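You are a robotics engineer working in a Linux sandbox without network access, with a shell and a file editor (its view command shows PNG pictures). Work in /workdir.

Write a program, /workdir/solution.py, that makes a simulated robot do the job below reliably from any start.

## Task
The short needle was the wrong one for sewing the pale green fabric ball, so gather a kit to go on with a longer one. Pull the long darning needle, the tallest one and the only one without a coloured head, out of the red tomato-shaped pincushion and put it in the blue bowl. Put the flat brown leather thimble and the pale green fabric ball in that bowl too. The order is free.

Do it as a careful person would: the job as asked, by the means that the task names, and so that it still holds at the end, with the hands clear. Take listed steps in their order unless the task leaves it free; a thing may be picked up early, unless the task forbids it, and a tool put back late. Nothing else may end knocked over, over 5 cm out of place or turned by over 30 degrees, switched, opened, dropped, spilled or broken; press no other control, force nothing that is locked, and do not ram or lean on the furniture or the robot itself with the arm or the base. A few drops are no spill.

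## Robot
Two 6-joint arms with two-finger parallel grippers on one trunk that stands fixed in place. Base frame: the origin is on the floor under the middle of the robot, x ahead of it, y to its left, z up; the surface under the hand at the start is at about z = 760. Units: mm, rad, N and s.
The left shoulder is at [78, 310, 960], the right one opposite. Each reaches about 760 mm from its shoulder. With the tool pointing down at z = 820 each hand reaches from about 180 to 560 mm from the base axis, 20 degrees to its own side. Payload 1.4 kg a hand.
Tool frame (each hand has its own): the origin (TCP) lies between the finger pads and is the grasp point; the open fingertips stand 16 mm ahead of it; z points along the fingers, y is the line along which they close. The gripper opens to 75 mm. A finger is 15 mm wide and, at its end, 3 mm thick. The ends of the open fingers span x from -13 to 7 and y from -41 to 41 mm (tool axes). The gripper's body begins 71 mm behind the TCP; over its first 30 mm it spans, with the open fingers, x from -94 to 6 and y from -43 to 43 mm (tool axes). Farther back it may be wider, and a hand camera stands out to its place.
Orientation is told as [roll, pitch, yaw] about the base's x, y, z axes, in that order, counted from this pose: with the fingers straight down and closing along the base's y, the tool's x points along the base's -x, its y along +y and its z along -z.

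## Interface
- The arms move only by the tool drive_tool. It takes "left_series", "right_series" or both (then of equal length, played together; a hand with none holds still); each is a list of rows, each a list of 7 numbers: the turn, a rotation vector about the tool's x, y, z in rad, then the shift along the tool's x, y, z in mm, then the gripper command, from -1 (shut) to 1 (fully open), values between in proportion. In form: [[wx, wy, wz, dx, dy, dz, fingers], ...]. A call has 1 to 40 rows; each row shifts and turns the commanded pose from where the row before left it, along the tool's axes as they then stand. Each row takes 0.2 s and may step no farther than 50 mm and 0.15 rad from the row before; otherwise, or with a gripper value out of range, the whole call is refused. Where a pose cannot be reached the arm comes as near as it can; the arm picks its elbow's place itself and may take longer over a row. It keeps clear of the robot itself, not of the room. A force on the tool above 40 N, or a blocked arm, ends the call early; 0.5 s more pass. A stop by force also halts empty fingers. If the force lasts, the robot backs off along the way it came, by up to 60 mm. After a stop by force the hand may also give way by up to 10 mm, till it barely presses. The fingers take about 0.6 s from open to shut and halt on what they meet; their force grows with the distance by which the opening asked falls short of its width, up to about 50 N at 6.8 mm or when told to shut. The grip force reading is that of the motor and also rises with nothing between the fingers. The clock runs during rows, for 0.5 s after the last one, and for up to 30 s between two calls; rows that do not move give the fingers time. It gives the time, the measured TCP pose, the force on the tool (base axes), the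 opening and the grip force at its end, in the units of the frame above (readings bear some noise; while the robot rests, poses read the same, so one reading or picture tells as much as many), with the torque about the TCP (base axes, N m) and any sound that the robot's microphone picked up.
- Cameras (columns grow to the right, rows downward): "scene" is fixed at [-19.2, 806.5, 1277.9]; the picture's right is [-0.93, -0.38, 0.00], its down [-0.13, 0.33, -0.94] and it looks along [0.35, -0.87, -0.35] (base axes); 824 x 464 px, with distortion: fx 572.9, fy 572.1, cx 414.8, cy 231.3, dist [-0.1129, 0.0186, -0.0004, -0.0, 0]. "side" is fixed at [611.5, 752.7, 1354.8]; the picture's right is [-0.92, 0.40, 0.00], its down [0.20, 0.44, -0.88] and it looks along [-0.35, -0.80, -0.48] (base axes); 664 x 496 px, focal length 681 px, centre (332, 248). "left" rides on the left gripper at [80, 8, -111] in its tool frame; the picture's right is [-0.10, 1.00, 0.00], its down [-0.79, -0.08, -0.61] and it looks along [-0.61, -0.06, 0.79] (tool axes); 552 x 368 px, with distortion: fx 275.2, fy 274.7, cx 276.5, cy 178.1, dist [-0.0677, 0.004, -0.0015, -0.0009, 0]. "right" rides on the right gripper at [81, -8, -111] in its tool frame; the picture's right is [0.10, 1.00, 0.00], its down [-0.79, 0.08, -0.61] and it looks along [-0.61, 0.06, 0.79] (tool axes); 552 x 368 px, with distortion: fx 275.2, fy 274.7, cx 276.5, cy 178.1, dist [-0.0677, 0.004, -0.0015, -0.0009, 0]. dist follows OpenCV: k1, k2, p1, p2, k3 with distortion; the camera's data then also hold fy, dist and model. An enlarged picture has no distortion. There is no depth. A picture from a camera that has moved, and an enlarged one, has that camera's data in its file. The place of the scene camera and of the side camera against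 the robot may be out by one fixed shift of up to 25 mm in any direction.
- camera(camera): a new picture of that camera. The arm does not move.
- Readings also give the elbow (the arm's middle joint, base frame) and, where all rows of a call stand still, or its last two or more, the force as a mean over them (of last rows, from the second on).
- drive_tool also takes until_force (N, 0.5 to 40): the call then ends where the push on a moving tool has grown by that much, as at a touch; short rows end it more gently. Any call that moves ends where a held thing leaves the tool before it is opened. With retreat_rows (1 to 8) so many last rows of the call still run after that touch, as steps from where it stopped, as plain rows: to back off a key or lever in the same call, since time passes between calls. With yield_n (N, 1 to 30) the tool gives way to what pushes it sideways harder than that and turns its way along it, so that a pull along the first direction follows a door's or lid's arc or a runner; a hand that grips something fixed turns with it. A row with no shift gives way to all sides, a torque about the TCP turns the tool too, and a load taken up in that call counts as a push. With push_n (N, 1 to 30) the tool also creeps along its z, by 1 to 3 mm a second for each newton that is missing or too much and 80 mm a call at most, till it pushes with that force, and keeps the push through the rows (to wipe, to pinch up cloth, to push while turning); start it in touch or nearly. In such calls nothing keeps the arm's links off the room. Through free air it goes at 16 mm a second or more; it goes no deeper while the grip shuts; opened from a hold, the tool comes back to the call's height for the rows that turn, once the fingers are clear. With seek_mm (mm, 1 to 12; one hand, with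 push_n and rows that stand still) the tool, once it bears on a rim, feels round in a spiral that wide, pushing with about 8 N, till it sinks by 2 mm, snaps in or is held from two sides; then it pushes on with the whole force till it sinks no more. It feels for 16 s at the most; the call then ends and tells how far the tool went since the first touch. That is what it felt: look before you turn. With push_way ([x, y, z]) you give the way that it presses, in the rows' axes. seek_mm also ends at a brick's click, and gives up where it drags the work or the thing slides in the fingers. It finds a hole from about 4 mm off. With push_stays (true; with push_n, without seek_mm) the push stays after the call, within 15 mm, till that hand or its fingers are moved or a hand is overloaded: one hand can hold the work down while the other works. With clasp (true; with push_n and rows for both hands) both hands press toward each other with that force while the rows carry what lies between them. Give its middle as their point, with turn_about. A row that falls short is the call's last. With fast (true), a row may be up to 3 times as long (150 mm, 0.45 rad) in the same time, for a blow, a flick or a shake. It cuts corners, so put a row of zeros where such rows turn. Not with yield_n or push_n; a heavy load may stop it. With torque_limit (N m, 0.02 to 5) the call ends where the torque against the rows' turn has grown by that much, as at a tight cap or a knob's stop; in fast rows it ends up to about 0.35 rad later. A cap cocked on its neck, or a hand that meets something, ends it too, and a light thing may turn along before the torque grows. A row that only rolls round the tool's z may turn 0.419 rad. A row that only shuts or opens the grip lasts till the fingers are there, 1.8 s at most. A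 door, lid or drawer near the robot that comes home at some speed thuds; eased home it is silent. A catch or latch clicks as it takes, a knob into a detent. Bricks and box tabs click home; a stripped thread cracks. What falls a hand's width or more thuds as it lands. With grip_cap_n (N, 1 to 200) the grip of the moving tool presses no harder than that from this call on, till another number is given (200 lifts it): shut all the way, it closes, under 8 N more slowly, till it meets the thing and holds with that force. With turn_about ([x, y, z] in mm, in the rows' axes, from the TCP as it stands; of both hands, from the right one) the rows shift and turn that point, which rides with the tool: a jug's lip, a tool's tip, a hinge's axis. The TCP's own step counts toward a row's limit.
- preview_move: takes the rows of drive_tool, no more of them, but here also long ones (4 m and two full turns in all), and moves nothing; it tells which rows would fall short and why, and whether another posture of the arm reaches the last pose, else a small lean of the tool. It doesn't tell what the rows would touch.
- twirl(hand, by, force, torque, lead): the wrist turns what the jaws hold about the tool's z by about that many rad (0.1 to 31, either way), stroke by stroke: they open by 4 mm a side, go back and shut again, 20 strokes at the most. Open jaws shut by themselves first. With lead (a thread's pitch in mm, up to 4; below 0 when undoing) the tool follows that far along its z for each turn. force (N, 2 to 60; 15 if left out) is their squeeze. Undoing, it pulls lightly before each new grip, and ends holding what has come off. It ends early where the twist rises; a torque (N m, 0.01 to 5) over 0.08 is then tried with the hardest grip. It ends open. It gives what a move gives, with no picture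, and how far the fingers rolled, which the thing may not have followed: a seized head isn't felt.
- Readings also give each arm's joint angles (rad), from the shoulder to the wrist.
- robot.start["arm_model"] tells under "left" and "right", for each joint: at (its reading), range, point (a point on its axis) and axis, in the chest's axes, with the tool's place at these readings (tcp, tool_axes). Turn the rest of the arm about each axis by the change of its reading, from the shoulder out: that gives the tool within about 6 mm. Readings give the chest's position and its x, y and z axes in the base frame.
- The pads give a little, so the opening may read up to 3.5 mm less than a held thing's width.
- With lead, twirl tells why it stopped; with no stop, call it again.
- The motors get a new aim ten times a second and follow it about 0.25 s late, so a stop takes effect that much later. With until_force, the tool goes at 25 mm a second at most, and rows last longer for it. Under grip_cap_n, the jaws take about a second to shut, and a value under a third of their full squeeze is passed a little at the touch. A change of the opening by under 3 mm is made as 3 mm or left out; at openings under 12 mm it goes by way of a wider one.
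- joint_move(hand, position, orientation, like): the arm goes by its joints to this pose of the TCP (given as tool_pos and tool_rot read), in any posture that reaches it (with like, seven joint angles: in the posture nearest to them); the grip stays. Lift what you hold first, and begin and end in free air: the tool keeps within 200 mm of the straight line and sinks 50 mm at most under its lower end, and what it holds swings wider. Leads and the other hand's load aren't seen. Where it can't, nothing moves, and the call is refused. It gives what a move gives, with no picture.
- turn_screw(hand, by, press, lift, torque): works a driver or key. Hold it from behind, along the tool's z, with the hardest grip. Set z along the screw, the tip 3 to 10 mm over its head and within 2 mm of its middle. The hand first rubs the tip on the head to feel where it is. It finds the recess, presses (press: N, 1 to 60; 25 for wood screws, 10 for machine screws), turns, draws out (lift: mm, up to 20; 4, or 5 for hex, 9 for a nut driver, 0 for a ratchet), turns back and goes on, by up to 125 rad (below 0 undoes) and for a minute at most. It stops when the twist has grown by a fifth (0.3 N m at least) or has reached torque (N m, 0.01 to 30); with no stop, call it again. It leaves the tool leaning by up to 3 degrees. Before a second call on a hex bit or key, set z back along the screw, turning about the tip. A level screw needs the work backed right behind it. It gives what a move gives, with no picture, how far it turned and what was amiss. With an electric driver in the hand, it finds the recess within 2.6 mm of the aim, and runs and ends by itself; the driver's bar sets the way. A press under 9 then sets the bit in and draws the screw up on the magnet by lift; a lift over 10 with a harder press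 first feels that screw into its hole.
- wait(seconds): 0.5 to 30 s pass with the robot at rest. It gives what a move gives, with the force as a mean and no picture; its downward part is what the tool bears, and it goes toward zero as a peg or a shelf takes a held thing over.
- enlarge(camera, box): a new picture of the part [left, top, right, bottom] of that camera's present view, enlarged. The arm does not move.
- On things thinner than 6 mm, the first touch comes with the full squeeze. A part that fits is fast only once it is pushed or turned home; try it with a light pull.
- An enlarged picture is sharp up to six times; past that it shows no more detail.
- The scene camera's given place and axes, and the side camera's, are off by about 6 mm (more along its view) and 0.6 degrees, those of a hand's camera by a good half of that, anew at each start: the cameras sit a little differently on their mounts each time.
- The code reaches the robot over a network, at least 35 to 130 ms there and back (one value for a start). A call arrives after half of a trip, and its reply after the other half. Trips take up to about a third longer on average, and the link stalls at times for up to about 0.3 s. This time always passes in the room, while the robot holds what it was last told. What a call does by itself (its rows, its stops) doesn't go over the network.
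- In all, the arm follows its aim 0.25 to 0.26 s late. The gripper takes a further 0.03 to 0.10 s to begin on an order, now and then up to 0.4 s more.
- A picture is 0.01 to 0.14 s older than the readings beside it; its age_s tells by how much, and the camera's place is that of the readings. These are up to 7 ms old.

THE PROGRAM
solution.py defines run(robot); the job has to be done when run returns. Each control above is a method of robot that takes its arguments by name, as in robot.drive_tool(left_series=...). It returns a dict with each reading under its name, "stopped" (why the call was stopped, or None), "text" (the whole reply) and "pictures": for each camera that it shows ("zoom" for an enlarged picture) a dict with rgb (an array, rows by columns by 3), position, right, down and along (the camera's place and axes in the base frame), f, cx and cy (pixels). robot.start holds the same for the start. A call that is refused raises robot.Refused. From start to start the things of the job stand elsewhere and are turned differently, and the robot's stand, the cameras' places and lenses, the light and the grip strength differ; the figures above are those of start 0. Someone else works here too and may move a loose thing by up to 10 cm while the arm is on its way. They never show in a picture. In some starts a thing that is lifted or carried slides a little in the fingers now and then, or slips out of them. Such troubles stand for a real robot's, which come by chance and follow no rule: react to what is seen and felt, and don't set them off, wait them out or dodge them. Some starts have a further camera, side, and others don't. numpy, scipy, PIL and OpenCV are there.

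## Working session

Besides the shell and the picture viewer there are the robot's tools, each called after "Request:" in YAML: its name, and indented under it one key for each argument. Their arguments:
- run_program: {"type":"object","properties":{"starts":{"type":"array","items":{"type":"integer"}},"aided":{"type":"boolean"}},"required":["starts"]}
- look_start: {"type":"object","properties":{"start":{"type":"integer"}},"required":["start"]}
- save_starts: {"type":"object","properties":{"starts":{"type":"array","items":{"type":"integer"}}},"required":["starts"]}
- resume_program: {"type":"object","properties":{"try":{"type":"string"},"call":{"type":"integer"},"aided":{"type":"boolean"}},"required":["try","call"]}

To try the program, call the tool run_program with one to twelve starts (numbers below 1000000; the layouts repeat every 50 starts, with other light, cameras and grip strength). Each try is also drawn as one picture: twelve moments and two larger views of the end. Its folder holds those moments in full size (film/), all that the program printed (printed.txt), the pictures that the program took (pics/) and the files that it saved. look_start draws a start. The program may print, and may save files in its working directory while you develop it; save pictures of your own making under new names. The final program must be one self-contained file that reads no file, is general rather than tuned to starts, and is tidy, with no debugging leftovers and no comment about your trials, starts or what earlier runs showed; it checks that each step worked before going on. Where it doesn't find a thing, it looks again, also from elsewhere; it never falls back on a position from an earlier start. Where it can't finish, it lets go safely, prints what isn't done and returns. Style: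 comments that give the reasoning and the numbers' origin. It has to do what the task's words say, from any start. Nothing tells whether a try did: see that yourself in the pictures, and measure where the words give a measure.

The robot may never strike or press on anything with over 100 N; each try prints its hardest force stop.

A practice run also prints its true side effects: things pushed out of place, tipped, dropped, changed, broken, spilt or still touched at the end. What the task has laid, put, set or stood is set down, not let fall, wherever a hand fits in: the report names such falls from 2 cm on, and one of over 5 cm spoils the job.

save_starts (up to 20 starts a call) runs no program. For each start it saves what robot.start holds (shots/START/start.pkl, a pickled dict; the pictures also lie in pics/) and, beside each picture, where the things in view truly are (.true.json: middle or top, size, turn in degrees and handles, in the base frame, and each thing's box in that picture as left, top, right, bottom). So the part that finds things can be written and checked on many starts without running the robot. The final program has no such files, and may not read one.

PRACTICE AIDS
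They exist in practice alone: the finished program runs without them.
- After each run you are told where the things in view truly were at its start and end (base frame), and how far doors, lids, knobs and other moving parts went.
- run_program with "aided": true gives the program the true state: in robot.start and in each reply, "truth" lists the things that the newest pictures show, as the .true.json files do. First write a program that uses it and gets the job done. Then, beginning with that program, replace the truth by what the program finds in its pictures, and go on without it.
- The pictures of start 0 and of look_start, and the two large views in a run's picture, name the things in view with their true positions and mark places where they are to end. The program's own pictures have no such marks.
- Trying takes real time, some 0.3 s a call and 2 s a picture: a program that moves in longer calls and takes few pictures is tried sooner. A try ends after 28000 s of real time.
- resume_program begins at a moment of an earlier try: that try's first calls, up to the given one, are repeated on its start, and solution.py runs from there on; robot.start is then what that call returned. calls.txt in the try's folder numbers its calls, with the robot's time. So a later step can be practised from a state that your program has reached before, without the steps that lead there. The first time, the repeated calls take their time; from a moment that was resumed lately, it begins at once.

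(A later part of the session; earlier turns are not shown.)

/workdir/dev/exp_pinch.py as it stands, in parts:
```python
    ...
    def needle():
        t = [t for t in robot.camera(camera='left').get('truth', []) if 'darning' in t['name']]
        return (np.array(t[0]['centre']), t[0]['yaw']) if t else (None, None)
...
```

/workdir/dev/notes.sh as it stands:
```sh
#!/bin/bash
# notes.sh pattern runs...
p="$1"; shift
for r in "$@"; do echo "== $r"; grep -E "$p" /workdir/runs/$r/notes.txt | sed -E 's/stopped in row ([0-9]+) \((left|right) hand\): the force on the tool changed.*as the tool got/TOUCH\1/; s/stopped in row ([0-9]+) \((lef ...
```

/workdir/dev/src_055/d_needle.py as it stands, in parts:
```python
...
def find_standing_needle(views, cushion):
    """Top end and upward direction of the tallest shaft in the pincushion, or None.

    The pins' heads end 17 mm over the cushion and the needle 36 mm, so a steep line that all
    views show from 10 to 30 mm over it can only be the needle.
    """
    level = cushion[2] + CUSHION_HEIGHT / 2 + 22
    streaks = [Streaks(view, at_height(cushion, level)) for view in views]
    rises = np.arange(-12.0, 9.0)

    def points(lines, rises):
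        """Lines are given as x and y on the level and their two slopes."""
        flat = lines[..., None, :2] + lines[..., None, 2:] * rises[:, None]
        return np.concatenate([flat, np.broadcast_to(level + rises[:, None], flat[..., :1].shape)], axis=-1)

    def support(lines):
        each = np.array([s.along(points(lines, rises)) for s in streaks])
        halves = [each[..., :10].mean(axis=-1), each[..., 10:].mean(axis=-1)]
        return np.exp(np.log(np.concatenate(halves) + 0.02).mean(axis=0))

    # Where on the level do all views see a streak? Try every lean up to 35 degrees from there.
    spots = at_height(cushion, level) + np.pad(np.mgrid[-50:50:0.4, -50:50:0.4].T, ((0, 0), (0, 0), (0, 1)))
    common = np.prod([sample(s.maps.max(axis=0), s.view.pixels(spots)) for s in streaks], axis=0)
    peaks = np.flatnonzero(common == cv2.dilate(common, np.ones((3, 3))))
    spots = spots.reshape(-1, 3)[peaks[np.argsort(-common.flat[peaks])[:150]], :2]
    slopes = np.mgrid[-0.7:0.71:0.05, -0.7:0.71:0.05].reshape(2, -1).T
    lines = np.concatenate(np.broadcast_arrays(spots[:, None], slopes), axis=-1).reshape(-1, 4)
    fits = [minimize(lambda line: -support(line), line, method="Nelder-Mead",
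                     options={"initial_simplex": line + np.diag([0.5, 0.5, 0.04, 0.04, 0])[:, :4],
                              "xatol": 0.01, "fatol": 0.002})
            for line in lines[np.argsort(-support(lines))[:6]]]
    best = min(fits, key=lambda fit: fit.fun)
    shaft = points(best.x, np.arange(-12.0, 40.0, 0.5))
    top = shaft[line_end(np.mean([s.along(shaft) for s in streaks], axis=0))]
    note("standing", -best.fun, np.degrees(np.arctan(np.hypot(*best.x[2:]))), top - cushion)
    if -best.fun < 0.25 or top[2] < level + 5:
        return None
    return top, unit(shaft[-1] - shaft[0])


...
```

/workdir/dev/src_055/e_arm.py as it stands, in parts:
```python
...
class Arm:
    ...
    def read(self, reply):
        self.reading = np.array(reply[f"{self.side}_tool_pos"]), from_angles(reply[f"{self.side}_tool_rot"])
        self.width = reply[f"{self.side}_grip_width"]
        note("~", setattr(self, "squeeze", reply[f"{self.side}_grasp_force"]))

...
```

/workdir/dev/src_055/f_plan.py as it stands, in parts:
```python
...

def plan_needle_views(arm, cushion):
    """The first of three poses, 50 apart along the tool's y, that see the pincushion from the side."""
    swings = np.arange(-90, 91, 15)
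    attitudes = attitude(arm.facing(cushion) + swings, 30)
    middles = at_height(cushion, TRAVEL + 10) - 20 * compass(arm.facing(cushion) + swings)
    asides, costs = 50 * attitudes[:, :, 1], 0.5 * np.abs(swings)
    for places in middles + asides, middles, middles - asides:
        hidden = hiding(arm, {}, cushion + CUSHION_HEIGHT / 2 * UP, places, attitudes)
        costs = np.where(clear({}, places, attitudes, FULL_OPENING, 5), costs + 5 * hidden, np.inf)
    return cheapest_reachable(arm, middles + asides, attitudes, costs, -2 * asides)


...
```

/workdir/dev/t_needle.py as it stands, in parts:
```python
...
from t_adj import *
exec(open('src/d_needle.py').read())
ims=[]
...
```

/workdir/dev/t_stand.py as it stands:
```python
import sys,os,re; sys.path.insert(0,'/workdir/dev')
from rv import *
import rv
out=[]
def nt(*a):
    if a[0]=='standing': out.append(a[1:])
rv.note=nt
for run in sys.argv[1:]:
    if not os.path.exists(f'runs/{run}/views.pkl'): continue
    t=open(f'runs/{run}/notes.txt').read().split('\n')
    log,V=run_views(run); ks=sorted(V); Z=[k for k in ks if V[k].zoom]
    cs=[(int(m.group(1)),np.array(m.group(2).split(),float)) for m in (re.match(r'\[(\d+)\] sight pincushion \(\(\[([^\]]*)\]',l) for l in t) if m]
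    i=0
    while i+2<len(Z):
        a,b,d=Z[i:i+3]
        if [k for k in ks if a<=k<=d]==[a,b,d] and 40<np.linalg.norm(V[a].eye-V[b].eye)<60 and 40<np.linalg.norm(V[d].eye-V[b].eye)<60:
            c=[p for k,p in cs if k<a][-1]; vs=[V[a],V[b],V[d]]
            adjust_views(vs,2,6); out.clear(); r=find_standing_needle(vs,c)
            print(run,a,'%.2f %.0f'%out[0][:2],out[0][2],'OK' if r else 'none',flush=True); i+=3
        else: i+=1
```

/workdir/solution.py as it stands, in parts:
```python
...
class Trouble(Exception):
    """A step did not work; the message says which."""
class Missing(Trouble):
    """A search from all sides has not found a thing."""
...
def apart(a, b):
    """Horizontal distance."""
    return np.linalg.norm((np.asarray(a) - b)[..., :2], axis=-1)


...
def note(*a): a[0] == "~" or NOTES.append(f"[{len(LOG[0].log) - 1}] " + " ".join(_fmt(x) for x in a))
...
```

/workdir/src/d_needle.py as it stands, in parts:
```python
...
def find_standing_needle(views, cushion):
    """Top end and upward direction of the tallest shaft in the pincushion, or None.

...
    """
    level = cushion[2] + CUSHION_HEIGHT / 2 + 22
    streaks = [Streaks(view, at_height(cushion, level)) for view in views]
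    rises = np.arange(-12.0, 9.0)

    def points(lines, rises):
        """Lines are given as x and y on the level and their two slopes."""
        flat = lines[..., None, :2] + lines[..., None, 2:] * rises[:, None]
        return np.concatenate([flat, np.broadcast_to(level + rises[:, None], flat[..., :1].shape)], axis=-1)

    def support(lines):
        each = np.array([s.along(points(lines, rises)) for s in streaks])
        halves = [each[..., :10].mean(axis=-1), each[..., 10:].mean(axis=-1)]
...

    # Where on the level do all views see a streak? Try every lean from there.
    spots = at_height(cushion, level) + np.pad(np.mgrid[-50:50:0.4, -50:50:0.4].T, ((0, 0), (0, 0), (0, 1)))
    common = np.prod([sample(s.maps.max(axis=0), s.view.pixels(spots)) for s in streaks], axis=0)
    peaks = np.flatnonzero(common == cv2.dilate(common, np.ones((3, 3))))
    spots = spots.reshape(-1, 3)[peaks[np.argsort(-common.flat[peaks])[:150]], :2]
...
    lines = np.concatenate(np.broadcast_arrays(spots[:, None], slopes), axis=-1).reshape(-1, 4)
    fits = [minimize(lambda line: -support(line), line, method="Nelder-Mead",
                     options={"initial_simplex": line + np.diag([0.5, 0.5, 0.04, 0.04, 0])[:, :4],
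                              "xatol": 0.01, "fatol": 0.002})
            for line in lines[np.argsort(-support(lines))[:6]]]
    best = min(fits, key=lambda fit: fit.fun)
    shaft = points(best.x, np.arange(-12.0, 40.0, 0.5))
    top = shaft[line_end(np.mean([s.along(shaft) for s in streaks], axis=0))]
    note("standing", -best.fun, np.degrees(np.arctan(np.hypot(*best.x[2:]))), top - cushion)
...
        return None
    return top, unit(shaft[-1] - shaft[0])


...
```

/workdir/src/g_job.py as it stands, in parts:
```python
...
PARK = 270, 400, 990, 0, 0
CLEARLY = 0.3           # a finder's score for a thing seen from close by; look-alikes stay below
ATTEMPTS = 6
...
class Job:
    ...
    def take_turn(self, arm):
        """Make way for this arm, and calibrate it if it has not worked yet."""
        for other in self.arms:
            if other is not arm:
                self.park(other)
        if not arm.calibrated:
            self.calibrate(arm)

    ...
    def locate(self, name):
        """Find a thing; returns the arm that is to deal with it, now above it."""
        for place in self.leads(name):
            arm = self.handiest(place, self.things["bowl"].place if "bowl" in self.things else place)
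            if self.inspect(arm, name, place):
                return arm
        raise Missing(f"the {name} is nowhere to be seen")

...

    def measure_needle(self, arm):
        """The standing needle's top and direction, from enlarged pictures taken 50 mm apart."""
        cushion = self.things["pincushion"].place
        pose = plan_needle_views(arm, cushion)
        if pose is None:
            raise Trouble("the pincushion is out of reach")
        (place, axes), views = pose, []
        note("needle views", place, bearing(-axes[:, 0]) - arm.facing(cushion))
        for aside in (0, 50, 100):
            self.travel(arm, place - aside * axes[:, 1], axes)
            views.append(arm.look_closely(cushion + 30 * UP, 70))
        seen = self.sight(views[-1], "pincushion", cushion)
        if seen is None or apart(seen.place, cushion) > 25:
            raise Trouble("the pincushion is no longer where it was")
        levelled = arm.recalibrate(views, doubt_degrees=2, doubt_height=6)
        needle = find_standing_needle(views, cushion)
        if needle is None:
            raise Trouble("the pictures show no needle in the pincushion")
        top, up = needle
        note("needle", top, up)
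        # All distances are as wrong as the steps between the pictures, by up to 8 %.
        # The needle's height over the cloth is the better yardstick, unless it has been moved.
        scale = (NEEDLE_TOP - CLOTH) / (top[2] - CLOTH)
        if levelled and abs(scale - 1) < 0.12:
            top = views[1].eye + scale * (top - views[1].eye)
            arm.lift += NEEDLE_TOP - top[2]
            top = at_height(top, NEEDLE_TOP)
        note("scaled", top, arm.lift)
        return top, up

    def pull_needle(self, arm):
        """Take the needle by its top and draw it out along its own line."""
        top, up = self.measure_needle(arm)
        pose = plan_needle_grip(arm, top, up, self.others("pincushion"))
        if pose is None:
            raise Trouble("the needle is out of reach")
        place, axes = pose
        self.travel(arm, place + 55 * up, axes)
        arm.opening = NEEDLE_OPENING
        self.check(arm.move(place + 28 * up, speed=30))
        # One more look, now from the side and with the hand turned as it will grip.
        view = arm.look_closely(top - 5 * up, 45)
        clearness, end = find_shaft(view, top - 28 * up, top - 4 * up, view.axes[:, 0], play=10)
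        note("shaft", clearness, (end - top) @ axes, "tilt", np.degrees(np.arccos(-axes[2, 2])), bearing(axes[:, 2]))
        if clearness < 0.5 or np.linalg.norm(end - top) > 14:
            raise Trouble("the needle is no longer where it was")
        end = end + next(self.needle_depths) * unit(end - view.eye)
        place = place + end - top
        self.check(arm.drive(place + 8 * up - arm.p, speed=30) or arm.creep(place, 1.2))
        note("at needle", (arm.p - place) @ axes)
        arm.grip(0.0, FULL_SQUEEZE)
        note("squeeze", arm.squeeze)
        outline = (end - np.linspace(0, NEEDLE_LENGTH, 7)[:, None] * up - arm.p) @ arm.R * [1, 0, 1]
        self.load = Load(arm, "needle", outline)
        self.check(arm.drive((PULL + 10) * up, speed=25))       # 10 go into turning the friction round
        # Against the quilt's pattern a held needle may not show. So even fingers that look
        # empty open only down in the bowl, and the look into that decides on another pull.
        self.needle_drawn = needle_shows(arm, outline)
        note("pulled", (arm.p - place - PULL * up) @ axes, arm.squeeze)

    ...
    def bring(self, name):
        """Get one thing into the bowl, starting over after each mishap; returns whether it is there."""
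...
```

```bash
cd /workdir && python3 - <<'E'
p='src/d_needle.py'; s=open(p).read()
s=s.replace('''    The pins' heads end 17 mm over the cushion and the needle 36 mm, so a steep line that all
    views show from 10 to 30 mm over it can only be the needle.
''','''    The pins' heads end 17 mm over the cushion and the needle 36 mm, so it is the line that all
    views show from 10 to 30 mm over it. It leans by 20 degrees; flatter or fainter lines are
    made up of pins and of the quilt's pattern behind them.
''')
s=s.replace('''        return np.exp(np.log(np.concatenate(halves) + 0.02).mean(axis=0))
''','''        steep = np.linalg.norm(lines[..., 2:], axis=-1) < np.tan(np.radians(30))
        return steep * np.exp(np.log(np.concatenate(halves) + 0.02).mean(axis=0))
''')
s=s.replace("Try every lean up to 35 degrees from there.","Try every lean from there.")
s=s.replace("np.mgrid[-0.7:0.71:0.05, -0.7:0.71:0.05]","np.mgrid[-0.55:0.56:0.05, -0.55:0.56:0.05]")
s=s.replace("-best.fun < 0.25 or","-best.fun < 0.78 or")
open(p,'w').write(s)
E
grep -n "steep\|0.78\|0.55" src/d_needle.py
R=$(ls runs | grep -E '^0(2[5-9]|3[0-9]|4[12]|5[125])_'); (echo $R | tr ' ' '\n' | awk 'NR%2' | xargs python3 dev/t_stand.py > dev/st1.txt 2>&1 &  echo $R | tr ' ' '\n' | awk 'NR%2==0' | xargs python3 dev/t_stand.py > dev/st2.txt 2>&1; wait); cat dev/st1.txt dev/st2.txt | sort -k3 -n | head -34; cat dev/st[12].txt | wc -l; grep -c OK dev/st[12].txt
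```

```text
60:        steep = np.linalg.norm(lines[..., 2:], axis=-1) < np.tan(np.radians(30))
61:        return steep * np.exp(np.log(np.concatenate(halves) + 0.02).mean(axis=0))
68:    slopes = np.mgrid[-0.55:0.56:0.05, -0.55:0.56:0.05].reshape(2, -1).T
78:    if -best.fun < 0.78 or top[2] < level + 5:
039_start112 16 0.38 30 [-27.9 -21.2  50. ] none
039_start100 16 0.44 27 [-25.7  31.5  62. ] none
055_start318 73 0.44 28 [-30.   31.7  58.5] none
055_start1 60 0.49 23 [-9.5 21.  47. ] none
055_start318 61 0.49 30 [-25.  -28.2  61.5] none
055_start6 72 0.49 30 [-14.5  24.4  48.5] none
039_start105 16 0.50 30 [-6.9 22.5 48.5] none
055_start9 70 0.50 30 [-12.2  24.7  50. ] none
039_start110 16 0.51 30 [-42.6 -13.4  52. ] none
055_start1 72 0.53 30 [-12.8   4.6  49.5] none
055_start14 96 0.53 30 [-13.2  21.9  51.5] none
055_start6 60 0.53 30 [-15.3  24.2  49. ] none
055_start9 82 0.53 24 [-7.1 22.1 45. ] none
055_start23 72 0.54 30 [-17.5   6.8  49.5] none
055_start23 84 0.55 30 [-19.3   6.6  53.5] none
055_start41 89 0.55 25 [-27.4  35.8  55. ] none
055_start14 84 0.56 30 [-14.1  22.2  52. ] none
055_start32 71 0.56 30 [-16.9   8.4  48.5] none
055_start32 83 0.58 30 [-17.1   8.5  49.5] none
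055_start41 77 0.59 26 [-27.5  35.8  54.5] none
039_start101 16 0.60 30 [-9.4 22.7 45.5] none
055_start27 61 0.60 30 [-30.5  16.8  72.5] none
055_start27 73 0.61 30 [-30.6  17.4  73. ] none
055_start38 61 0.64 30 [-13.    5.5  49. ] none
039_start104 16 0.65 16 [15.2 21.3 48. ] none
055_start38 73 0.69 30 [-12.2   5.5  50. ] none
051_start145 114 0.88 17 [-5.4 30.6 58.5] OK
051_start45 114 0.92 18 [-6.3 28.3 59. ] OK
039_start100 35 0.93 19 [22.8 21.9 56. ] OK
055_start32 21 0.94 17 [17.5 25.1 54.5] OK
031_start59 16 0.95 21 [23.2 25.3 59.5] OK
032_start67 16 0.96 20 [25.2 23.4 59. ] OK
038_start70 16 0.96 20 [24.5 23.8 63. ] OK
027_start2 16 0.97 19 [19.  26.5 57.5] OK
103
dev/st1.txt:38
dev/st2.txt:39
```

```bash
cd /workdir && python3 - <<'E'
p='src/f_plan.py'; s=open(p).read()
s=s.replace('''def plan_needle_views(arm, cushion):
''','''def plan_needle_views(arm, cushion, swing):
''')
s=s.replace("asides, costs = 50 * attitudes[:, :, 1], 0.5 * np.abs(swings)\n","asides, costs = 50 * attitudes[:, :, 1], 0.5 * np.abs(swings - swing)\n")
open(p,'w').write(s)
p='src/g_job.py'; s=open(p).read()
s=s.replace('''    def measure_needle(self, arm):
        """The standing needle's top and direction, from enlarged pictures taken 50 mm apart."""
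        cushion = self.things["pincushion"].place
        pose = plan_needle_views(arm, cushion)
''','''    def measure_needle(self, arm, swing):
        """The standing needle's top and direction, or None, from enlarged pictures taken 50 mm apart."""
        cushion = self.things["pincushion"].place
        pose = plan_needle_views(arm, cushion, swing)
''')
s=s.replace('''        if needle is None:
            raise Trouble("the pictures show no needle in the pincushion")
''','''        if needle is None:
            return None
''')
s=s.replace('''        top, up = self.measure_needle(arm)
''','''        for swing in NEEDLE_SWINGS:
            needle = self.measure_needle(arm, swing)
            if needle:
                break
        else:
            raise Missing("the pictures show no needle in the pincushion")
        top, up = needle
''')
s=s.replace('''CLEARLY = 0.3 ''','''NEEDLE_SWINGS = 0, 45, -45      # degrees round the pincushion, to see the needle against other backgrounds
CLEARLY = 0.3 ''')
open(p,'w').write(s)
E
cat > dev/exp_swing.py <<'E'

def _run(robot):
    global NEEDLE_SWINGS
    job = Job(robot); job.take_turn(job.arms[0])
    s = 45 if int(robot.start["left_tool_pos"][0] * 10) % 2 else -45
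    NEEDLE_SWINGS = s, -s, 0
    note("EXP swing", s)
    note("EXP brought", job.bring("needle"))
    NEEDLE_SWINGS = 45, -45
    arm = job.locate("pincushion")
    for s in NEEDLE_SWINGS: note("EXP after", job.measure_needle(arm, s))
E
dev/build.sh dev; cat dev/exp_swing.py >> solution.py
```

```text
1642 solution.py
```

Request:
run_program:
  starts: [2,11,20,29,36,44]
  aided: true

```text
start 2: the program ran to its end; ended at 108 s after 71 calls; force stops 0; side effects: none; picture: runs/056_start2/film.png
truly, at the start (base frame, mm): scrap bowl middle [403.0, 94.0, 782.0], turned 48.0 degrees; leather thimble middle [490.0, -228.0, 766.0], turned -144.0 degrees; fabric ball middle [430.0, -80.0, 775.0], turned -90.0 degrees
truly, at the end (base frame, mm): scrap bowl middle [403.0, 94.0, 782.0], turned 48.0 degrees; leather thimble middle [490.0, -228.0, 766.0], turned -144.0 degrees; fabric ball middle [430.0, -80.0, 775.0], turned -90.0 degrees; glass-headed pin middle [549.0, 190.0, 804.0], turned 34.0 degrees; glass-headed pin middle [543.0, 209.0, 802.0], turned -17.0 degrees; glass-headed pin middle [564.0, 178.0, 802.0], turned 86.0 degrees; glass-headed pin middle [558.0, 221.0, 804.0], turned -69.0 degrees; glass-headed pin middle [581.0, 188.0, 804.0], turned 137.0 degrees; glass-headed pin middle [589.0, 205.0, 802.0], turned -172.0 degrees; pincushion middle [566.0, 202.0, 782.0], turned 94.0 degrees; frosted craft mat middle [785.0, 150.0, 765.0], turned -90.0 degrees; stray fabric scrap middle [810.0, 126.0, 766.0], its own corners [[799.0, 131.0, 766.0], [796.0, 125.0, 766.0], [828.0, 120.0, 766.0], [817.0, 129.0, 766.0]], 100% lying open; thread spool middle [857.0, 169.0, 791.0], turned 134.0 degrees; pot of finished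 beads middle [680.0, 515.0, 790.0], turned 10.0 degrees; finished fabric bead middle [705.0, 500.0, 777.0], turned -90.0 degrees; bail of the pot of finished beads middle [730.0, 524.0, 822.0], turned to -0.0 degrees (shut 0.0, open 165.0)
truly, parts that move: bail of the pot of finished beads turns from 0 (shut) to 165 (open) degrees: -0 at the start, -0 to -0 on the way, -0 at the end

start 11: the program ran to its end; ended at 113 s after 80 calls; force stops 0; side effects: none; picture: runs/056_start11/film.png
truly, at the start (base frame, mm): scrap bowl middle [446.0, 20.0, 782.0], turned -101.0 degrees; leather thimble middle [510.0, -236.0, 766.0], turned 96.0 degrees; fabric ball middle [430.0, -180.0, 775.0], turned -90.0 degrees; pincushion middle [570.0, 100.0, 782.0], turned 90.0 degrees
truly, at the end (base frame, mm): long darning needle middle [449.0, 22.0, 767.0], turned -152.0 degrees; scrap bowl middle [446.0, 20.0, 782.0], turned -101.0 degrees; leather thimble middle [510.0, -236.0, 766.0], turned 96.0 degrees; fabric ball middle [430.0, -180.0, 775.0], turned -90.0 degrees; glass-headed pin middle [550.0, 97.0, 804.0], turned 30.0 degrees; glass-headed pin middle [546.0, 116.0, 802.0], turned -22.0 degrees; glass-headed pin middle [564.0, 84.0, 802.0], turned 81.0 degrees; glass-headed pin middle [562.0, 127.0, 804.0], turned -73.0 degrees; glass-headed pin middle [581.0, 92.0, 804.0], turned 133.0 degrees; glass-headed pin middle [591.0, 109.0, 802.0], turned -176.0 degrees; pincushion middle [568.0, 107.0, 782.0], turned 90.0 degrees; stray fabric scrap middle [734.0, -59.0, 766.0], its own corners [[728.0, -45.0, 766.0], [727.0, -67.0, 766.0], [739.0, -68.0, 766.0], [740.0, -57.0, 766.0]], 100% lying open; frosted craft mat middle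 [785.0, 50.0, 765.0], turned -90.0 degrees; stray fabric scrap middle [810.0, 26.0, 766.0], its own corners [[799.0, 31.0, 766.0], [796.0, 25.0, 766.0], [828.0, 20.0, 766.0], [817.0, 29.0, 766.0]], 100% lying open; thread spool middle [857.0, 69.0, 791.0], turned 134.0 degrees; fabric scrap middle [780.0, -126.0, 766.0], its own corners [[777.0, -121.0, 766.0], [775.0, -131.0, 766.0], [782.0, -134.0, 766.0], [785.0, -120.0, 767.0]], 100% lying open
truly, parts that move: bail of the pot of finished beads turns from 0 (shut) to 165 (open) degrees: -0 at the start, -0 to -0 on the way, -0 at the end

start 20: the program ran to its end; ended at 110 s after 73 calls; force stops 0; side effects: none; picture: runs/056_start20/film.png
truly, at the start (base frame, mm): scrap bowl middle [364.0, 32.0, 782.0], turned -166.0 degrees; leather thimble middle [443.0, -231.0, 766.0], turned -128.0 degrees; fabric ball middle [380.0, -130.0, 775.0], turned -90.0 degrees; finished fabric bead middle [605.0, 479.0, 777.0], turned -90.0 degrees; pot of finished beads middle [630.0, 465.0, 790.0], turned 10.0 degrees; finished fabric bead middle [630.0, 436.0, 777.0], turned -90.0 degrees; finished fabric bead middle [630.0, 465.0, 777.0], turned -90.0 degrees; finished fabric bead middle [630.0, 493.0, 777.0], turned -90.0 degrees; pincushion middle [520.0, 150.0, 782.0], turned 90.0 degrees; finished fabric bead middle [655.0, 450.0, 777.0], turned -90.0 degrees; finished fabric bead middle [655.0, 479.0, 777.0], turned -90.0 degrees; bail of the pot of finished beads middle [680.0, 474.0, 822.0], turned to -0.0 degrees (shut 0.0, open 165.0); sewing box lid middle [691.0, -281.0, 813.0], turned to -0.0 degrees (shut 0.0, open 93.0)
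truly, at the end (base frame, mm): long darning needle middle [362.0, 39.0, 767.0], turned -175.0 degrees; scrap bowl middle [364.0, 32.0, 782.0], turned -166.0 degrees; leather thimble middle [443.0, -231.0, 766.0], turned -128.0 degrees; fabric ball middle [380.0, -130.0, 775.0], turned -90.0 degrees; glass-headed pin middle [497.0, 144.0, 804.0], turned 34.0 degrees; glass-headed pin middle [491.0, 162.0, 802.0], turned -17.0 degrees; glass-headed pin middle [506.0, 174.0, 804.0], turned -69.0 degrees; glass-headed pin middle [512.0, 132.0, 802.0], turned 85.0 degrees; glass-headed pin middle [528.0, 141.0, 804.0], turned 137.0 degrees; glass-headed pin middle [537.0, 158.0, 802.0], turned -172.0 degrees; pincushion middle [514.0, 155.0, 782.0], turned 94.0 degrees; stray fabric scrap middle [684.0, -9.0, 766.0], its own corners [[678.0, 5.0, 766.0], [677.0, -17.0, 766.0], [689.0, -18.0, 766.0], [690.0, -7.0, 766.0]], 100% lying open; frosted craft mat middle [735.0, 100.0, 765.0], turned -90.0 degrees; stray fabric scrap middle [760.0, 76.0, 766.0], its own corners [[749.0, 81.0, 766.0], [746.0, 75.0, 766.0], [778.0, 70.0, 766.0], [767.0, 79.0, 766.0]], 100% lying open; thread spool middle [807.0, 119.0, 791.0], turned 134.0 degrees; stray fabric scrap middle [783.0, 9.0, 766.0], its own corners [[777.0, 10.0, 766.0], [782.0, 4.0, 766.0], [789.0, 7.0, 767.0], [785.0, 17.0, 766.0]], 100% lying open
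truly, parts that move: bail of the pot of finished beads turns from 0 (shut) to 165 (open) degrees: -0 at the start, -0 to -0 on the way, -0 at the end; sewing box lid turns from 0 (shut) to 93 (open) degrees: -0 at the start, -0 to -0 on the way, -0 at the end

start 29: the program ran to its end; ended at 102 s after 70 calls; force stops 0; side effects: none; picture: runs/056_start29/film.png
truly, at the start (base frame, mm): scrap bowl middle [308.0, 113.0, 782.0], turned 14.0 degrees; leather thimble middle [404.0, -118.0, 766.0], turned -40.0 degrees; fabric ball middle [330.0, -80.0, 775.0], turned -90.0 degrees; pot of finished beads middle [580.0, 515.0, 790.0], turned 10.0 degrees; sewing box lid middle [642.0, -231.0, 813.0], turned to -0.0 degrees (shut 0.0, open 93.0); finished fabric bead middle [580.0, 486.0, 777.0], turned -90.0 degrees; finished fabric bead middle [580.0, 515.0, 777.0], turned -90.0 degrees; finished fabric bead middle [580.0, 543.0, 777.0], turned -90.0 degrees; pincushion middle [470.0, 200.0, 782.0], turned 90.0 degrees; sewing box middle [642.0, -231.0, 785.0], turned -91.0 degrees; finished fabric bead middle [605.0, 501.0, 777.0], turned -90.0 degrees; finished fabric bead middle [605.0, 529.0, 777.0], turned -90.0 degrees; bail of the pot of finished beads middle [630.0, 524.0, 822.0], turned to -0.0 degrees (shut 0.0, open 165.0); stray fabric scrap middle [634.0, 41.0, 766.0], its own corners [[628.0, 55.0, 766.0], [627.0, 33.0, 766.0], [639.0, 32.0, 766.0], [640.0, 43.0, 766.0]], 100% lying open; fabric scrap middle [680.0, -26.0, 766.0], its own corners [[677.0, -21.0, 766.0], [675.0, -31.0, 766.0], [682.0, -34.0, 766.0], [685.0, -20.0, 767.0]], 100% lying open
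truly, at the end (base frame, mm): scrap bowl middle [308.0, 113.0, 782.0], turned 14.0 degrees; leather thimble middle [404.0, -118.0, 766.0], turned -40.0 degrees; fabric ball middle [330.0, -80.0, 775.0], turned -90.0 degrees; glass-headed pin middle [452.0, 193.0, 804.0], turned 37.0 degrees; glass-headed pin middle [446.0, 211.0, 802.0], turned -14.0 degrees; glass-headed pin middle [460.0, 224.0, 804.0], turned -66.0 degrees; glass-headed pin middle [468.0, 182.0, 802.0], turned 88.0 degrees; glass-headed pin middle [484.0, 192.0, 804.0], turned 140.0 degrees; glass-headed pin middle [492.0, 210.0, 802.0], turned -169.0 degrees; pincushion middle [469.0, 205.0, 782.0], turned 97.0 degrees; stray fabric scrap middle [634.0, 41.0, 766.0], its own corners [[628.0, 55.0, 766.0], [627.0, 33.0, 766.0], [639.0, 32.0, 766.0], [640.0, 43.0, 766.0]], 100% lying open; frosted craft mat middle [685.0, 150.0, 765.0], turned -90.0 degrees; stray fabric scrap middle [710.0, 126.0, 766.0], its own corners [[699.0, 131.0, 766.0], [696.0, 125.0, 766.0], [728.0, 120.0, 766.0], [717.0, 129.0, 766.0]], 100% lying open; thread spool middle [757.0, 169.0, 791.0], turned 134.0 degrees; fabric scrap middle [707.0, 14.0, 766.0], its own corners [[703.0, 17.0, 766.0], [706.0, 10.0, 766.0], [712.0, 11.0, 767.0], [709.0, 16.0, 766.0]], 100% lying open; fabric scrap middle [680.0, -26.0, 766.0], its own corners [[677.0, -21.0, 766.0], [675.0, -31.0, 766.0], [682.0, -34.0, 766.0], [685.0, -20.0, 767.0]], 100% lying open
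truly, parts that move: sewing box lid turns from 0 (shut) to 93 (open) degrees: -0 at the start, -0 to -0 on the way, -0 at the end; bail of the pot of finished beads turns from 0 (shut) to 165 (open) degrees: -0 at the start, -0 to -0 on the way, -0 at the end; top drawer of the notions chest slides from 0 (shut) to 140 (open) mm: 0 at the start, 0 to 0 on the way, 0 at the end; second drawer of the notions chest slides from 0 (shut) to 140 (open) mm: 0 at the start, 0 to 0 on the way, 0 at the end; lid of the recipe box turns from 0 (shut) to 110 (open) degrees: -0 at the start, -0 to -0 on the way, -0 at the end; third drawer of the notions chest slides from 0 (shut) to 140 (open) mm: 0 at the start, 0 to 0 on the way, 0 at the end

start 36: the program ran to its end; ended at 122 s after 80 calls; force stops 0; side effects: none; picture: runs/056_start36/film.png
truly, at the start (base frame, mm): scrap bowl middle [468.0, 14.0, 782.0], turned -24.0 degrees; leather thimble middle [467.0, -126.0, 766.0], turned -8.0 degrees; fabric ball middle [380.0, -130.0, 775.0], turned -90.0 degrees; pot of finished beads middle [630.0, 465.0, 790.0], turned 10.0 degrees; finished fabric bead middle [630.0, 436.0, 777.0], turned -90.0 degrees; finished fabric bead middle [630.0, 465.0, 777.0], turned -90.0 degrees; finished fabric bead middle [630.0, 493.0, 777.0], turned -90.0 degrees; pincushion middle [520.0, 150.0, 782.0], turned 90.0 degrees; finished fabric bead middle [655.0, 450.0, 777.0], turned -90.0 degrees; finished fabric bead middle [655.0, 479.0, 777.0], turned -90.0 degrees; bail of the pot of finished beads middle [680.0, 474.0, 822.0], turned to -0.0 degrees (shut 0.0, open 165.0)
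truly, at the end (base frame, mm): long darning needle middle [463.0, 12.0, 767.0], turned -122.0 degrees; scrap bowl middle [468.0, 14.0, 782.0], turned -24.0 degrees; leather thimble middle [467.0, -126.0, 766.0], turned -8.0 degrees; fabric ball middle [380.0, -130.0, 775.0], turned -90.0 degrees; glass-headed pin middle [493.0, 161.0, 802.0], turned -18.0 degrees; glass-headed pin middle [498.0, 143.0, 804.0], turned 34.0 degrees; glass-headed pin middle [508.0, 173.0, 804.0], turned -69.0 degrees; glass-headed pin middle [513.0, 131.0, 802.0], turned 85.0 degrees; glass-headed pin middle [530.0, 140.0, 804.0], turned 136.0 degrees; glass-headed pin middle [539.0, 157.0, 802.0], turned -172.0 degrees; pincushion middle [516.0, 154.0, 782.0], turned 94.0 degrees; stray fabric scrap middle [684.0, -9.0, 766.0], its own corners [[678.0, 5.0, 766.0], [677.0, -17.0, 766.0], [689.0, -18.0, 766.0], [690.0, -7.0, 766.0]], 100% lying open; frosted craft mat middle [735.0, 100.0, 765.0], turned -90.0 degrees; stray fabric scrap middle [760.0, 76.0, 766.0], its own corners [[749.0, 81.0, 766.0], [746.0, 75.0, 766.0], [778.0, 70.0, 766.0], [767.0, 79.0, 766.0]], 100% lying open; thread spool middle [807.0, 119.0, 791.0], turned 134.0 degrees; fabric scrap middle [752.0, -37.0, 766.0], its own corners [[749.0, -30.0, 766.0], [748.0, -42.0, 766.0], [758.0, -40.0, 766.0], [758.0, -40.0, 766.0]], 100% lying open
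truly, parts that move: bail of the pot of finished beads turns from 0 (shut) to 165 (open) degrees: -0 at the start, -0 to -0 on the way, -0 at the end

start 44: the program ran to its end; ended at 101 s after 71 calls; force stops 0; side effects: long darning needle was let fall 3 cm into its place; picture: runs/056_start44/film.png
truly, at the start (base frame, mm): long darning needle middle [583.0, 169.0, 811.0], turned -124.0 degrees; scrap bowl middle [406.0, 22.0, 782.0], turned 52.0 degrees; leather thimble middle [457.0, -186.0, 766.0], turned 70.0 degrees; fabric ball middle [430.0, -130.0, 775.0], turned -90.0 degrees; finished fabric bead middle [655.0, 451.0, 777.0], turned -90.0 degrees; finished fabric bead middle [655.0, 479.0, 777.0], turned -90.0 degrees
truly, at the end (base frame, mm): scrap bowl middle [406.0, 22.0, 782.0], turned 52.0 degrees; leather thimble middle [457.0, -186.0, 766.0], turned 70.0 degrees; fabric ball middle [430.0, -130.0, 775.0], turned -90.0 degrees; glass-headed pin middle [549.0, 146.0, 804.0], turned 34.0 degrees; glass-headed pin middle [543.0, 165.0, 802.0], turned -17.0 degrees; glass-headed pin middle [564.0, 134.0, 802.0], turned 85.0 degrees; glass-headed pin middle [559.0, 177.0, 804.0], turned -69.0 degrees; glass-headed pin middle [581.0, 144.0, 804.0], turned 137.0 degrees; glass-headed pin middle [589.0, 161.0, 802.0], turned -172.0 degrees; pincushion middle [566.0, 158.0, 782.0], turned 94.0 degrees; stray fabric scrap middle [734.0, -9.0, 766.0], its own corners [[728.0, 5.0, 766.0], [727.0, -17.0, 766.0], [739.0, -18.0, 766.0], [740.0, -7.0, 766.0]], 100% lying open; frosted craft mat middle [785.0, 100.0, 765.0], turned -90.0 degrees; stray fabric scrap middle [810.0, 76.0, 766.0], its own corners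 [[799.0, 81.0, 766.0], [796.0, 75.0, 766.0], [828.0, 70.0, 766.0], [817.0, 79.0, 766.0]], 100% lying open; thread spool middle [857.0, 119.0, 791.0], turned 134.0 degrees; finished fabric bead middle [655.0, 451.0, 777.0], turned -90.0 degrees; fabric scrap middle [780.0, -76.0, 766.0], its own corners [[777.0, -71.0, 766.0], [775.0, -81.0, 766.0], [782.0, -84.0, 766.0], [785.0, -70.0, 767.0]], 100% lying open
```

```bash
cd /workdir && dev/notes.sh 'EXP|standing|needle views|shaft|lying|in hand|TROUBLE|down needle' $(ls runs | grep 056_) | cut -c1-130
```

```text
== 056_start11
[10] EXP swing -45
[13] needle views [585.1 153.2 885. ] -15.00
[22] standing 0.98 21.44 [22.1 23.2 59.5]
[26] shaft 0.99 [ 2.3 -0.2  1.3] tilt 43.20 -0.90
[32] in hand (0.84)
[35] set down needle [21.9 10.7 -7.6] axes z [ 0.1 -0.3 -1. ] x [-0.9 -0.4 -0. ]
[40] down needle [ 0.1 -1.1  0.2] middle z 780.77 0.00 52.50
[43] in hand (0.06 0.71)
[47] in hand (0.04 0.72)
[51] in hand (0.05 0.71)
[59] lying needle 0.92 [442.2  19.  767.5] 30.66 5
[59] EXP brought True
[62] needle views [547.5 162.1 885. ] 15.00
[71] standing 0.50 28.52 [-12.9 -27.3  54.5]
[71] EXP after None
[71] needle views [574.  156.7 885. ] -15.00
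[80] standing 0.52 30.00 [-4.6 28.1 49.5]
[80] EXP after None
== 056_start2
[10] EXP swing -45
[13] needle views [586.5 254.4 885. ] -30.00
[22] standing 1.01 20.00 [20.8 25.9 59.5]
[26] shaft 0.95 [ 4.  -1.7  2.2] tilt 42.98 22.48
[32] in hand (0.82)
[35] set down needle [ 15.6  13.  -10.2] axes z [-0.1 -0.1 -1. ] x [-0.8 -0.6  0.2]
[40] down needle [-1.4 -1.2  1.1] middle z 781.06 0.00 48.20
[43] in hand (0.09 0.05)
[50] lying needle 0.94 [399.2 101.8 767.5] 39.20 5
[50] EXP brought True
[53] needle views [523.2 249.3 885. ] 30.00
[62] standing 0.46 29.99 [ 12.4 -24.9  48.5]
[62] EXP after None
[62] needle views [577.3 252.5 885. ] -30.00
[71] standing 0.61 30.00 [-17.2 -17.4  67.5]
[71] EXP after None
== 056_start20
[10] EXP swing 45
[13] needle views [482.6 183.4 885. ] 45.00
[22] standing 0.87 19.48 [17.2 22.4 60. ]
[26] shaft 0.89 [-3.3  2.7 -1.7] tilt 44.10 14.07
[35] in hand (0.66)
[38] set down needle [22.9  9.2 -7.4] axes z [ 0.1 -0.3 -1. ] x [-1.  -0.3 -0. ]
[43] down needle [-0.3  0.7  1.8] middle z 782.56 0.00 47.60
[46] in hand (0.02 0.18)
[52] lying needle 0.85 [353.2  29.1 767.5] 4.17 5
[52] EXP brought True
[55] needle views [469.4 190.7 885. ] 45.00
[64] standing 0.45 26.84 [-10.3  13.2  45.5]
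[64] EXP after None
[64] needle views [550.4 185.6 885. ] -45.00
[73] standing 0.44 28.75 [-6.6 25.8 53.5]
[73] EXP after None
== 056_start29
[10] EXP swing 45
[13] needle views [425.4 234.8 885. ] 45.00
[22] standing 0.89 17.18 [15.1 25.3 57. ]
[26] shaft 0.98 [ 3.4 -0.3  2.3] tilt 44.50 -2.41
[32] in hand (0.98)
[35] set down needle [20.2 14.3 -7.1] axes z [-0.2  0.1 -1. ] x [-0.9 -0.4  0.2]
[40] down needle [-0.8 -1.5 -1.2] middle z 780.10 0.00 47.50
[43] in hand (0.05 0.06)
[49] lying needle 0.95 [304.5 130.  767.5] 21.21 5
[49] EXP brought True
[52] needle views [419.  242.4 885. ] 45.00
[61] standing 0.44 18.58 [-17.3  -8.   50.5]
[61] EXP after None
[61] needle views [494.6 245.9 885. ] -45.00
[70] standing 0.63 22.63 [ 7.2  4.5 58.5]
[70] EXP after None
== 056_start36
[10] EXP swing -45
[13] needle views [556.7 188.6 885. ] -45.00
[22] standing 0.97 19.99 [20.5 25.9 61.5]
[26] shaft 0.97 [ 2.9 -4.   1.4] tilt 44.79 13.84
[32] in hand (0.91)
[35] set down needle [ 9.4 23.1 -7.6] axes z [ 0.3 -0.1 -1. ] x [-0.4 -0.9 -0. ]
[40] down needle [-0.1 -1.   2.3] middle z 783.25 0.00 46.10
[43] in hand (0.04 0.89)
[47] in hand (0.03 0.88)
[51] in hand (0.02 0.90)
[59] lying needle 0.96 [463.7   5.3 767.5] 59.48 6
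[59] EXP brought True
[62] needle views [471.7 188.2 885. ] 45.00
[71] standing 0.47 27.48 [-44.6 -18.5  63.5]
[71] EXP after None
[71] needle views [548.9 187.7 885. ] -45.00
[80] standing 0.49 15.94 [15.2 -8.8 53. ]
[80] EXP after None
== 056_start44
[10] EXP swing 45
[13] needle views [551.2 203.5 885. ] 15.00
[22] standing 0.94 18.15 [21.2 23.3 59. ]
[26] shaft 0.94 [-0.9 -0.  -0.5] tilt 44.64 17.99
[32] in hand (0.96)
[35] set down needle [ 13.   16.2 -10. ] axes z [-0.1 -0.1 -1. ] x [-0.6 -0.8  0.2]
[40] down needle [ 0.6 -0.3  1.6] middle z 781.77 0.00 49.00
[43] in hand (0.06 0.06)
[50] lying needle 0.89 [403.9  22.3 767.5] 74.57 4
[50] EXP brought True
[53] needle views [530.4 204.  885. ] 30.00
[62] standing 0.47 27.90 [-36.8 -21.7  70.5]
[62] EXP after None
[62] needle views [585.9 204.9 885. ] -30.00
[71] standing 0.59 30.00 [-18.1   7.2  77.5]
[71] EXP after None
```

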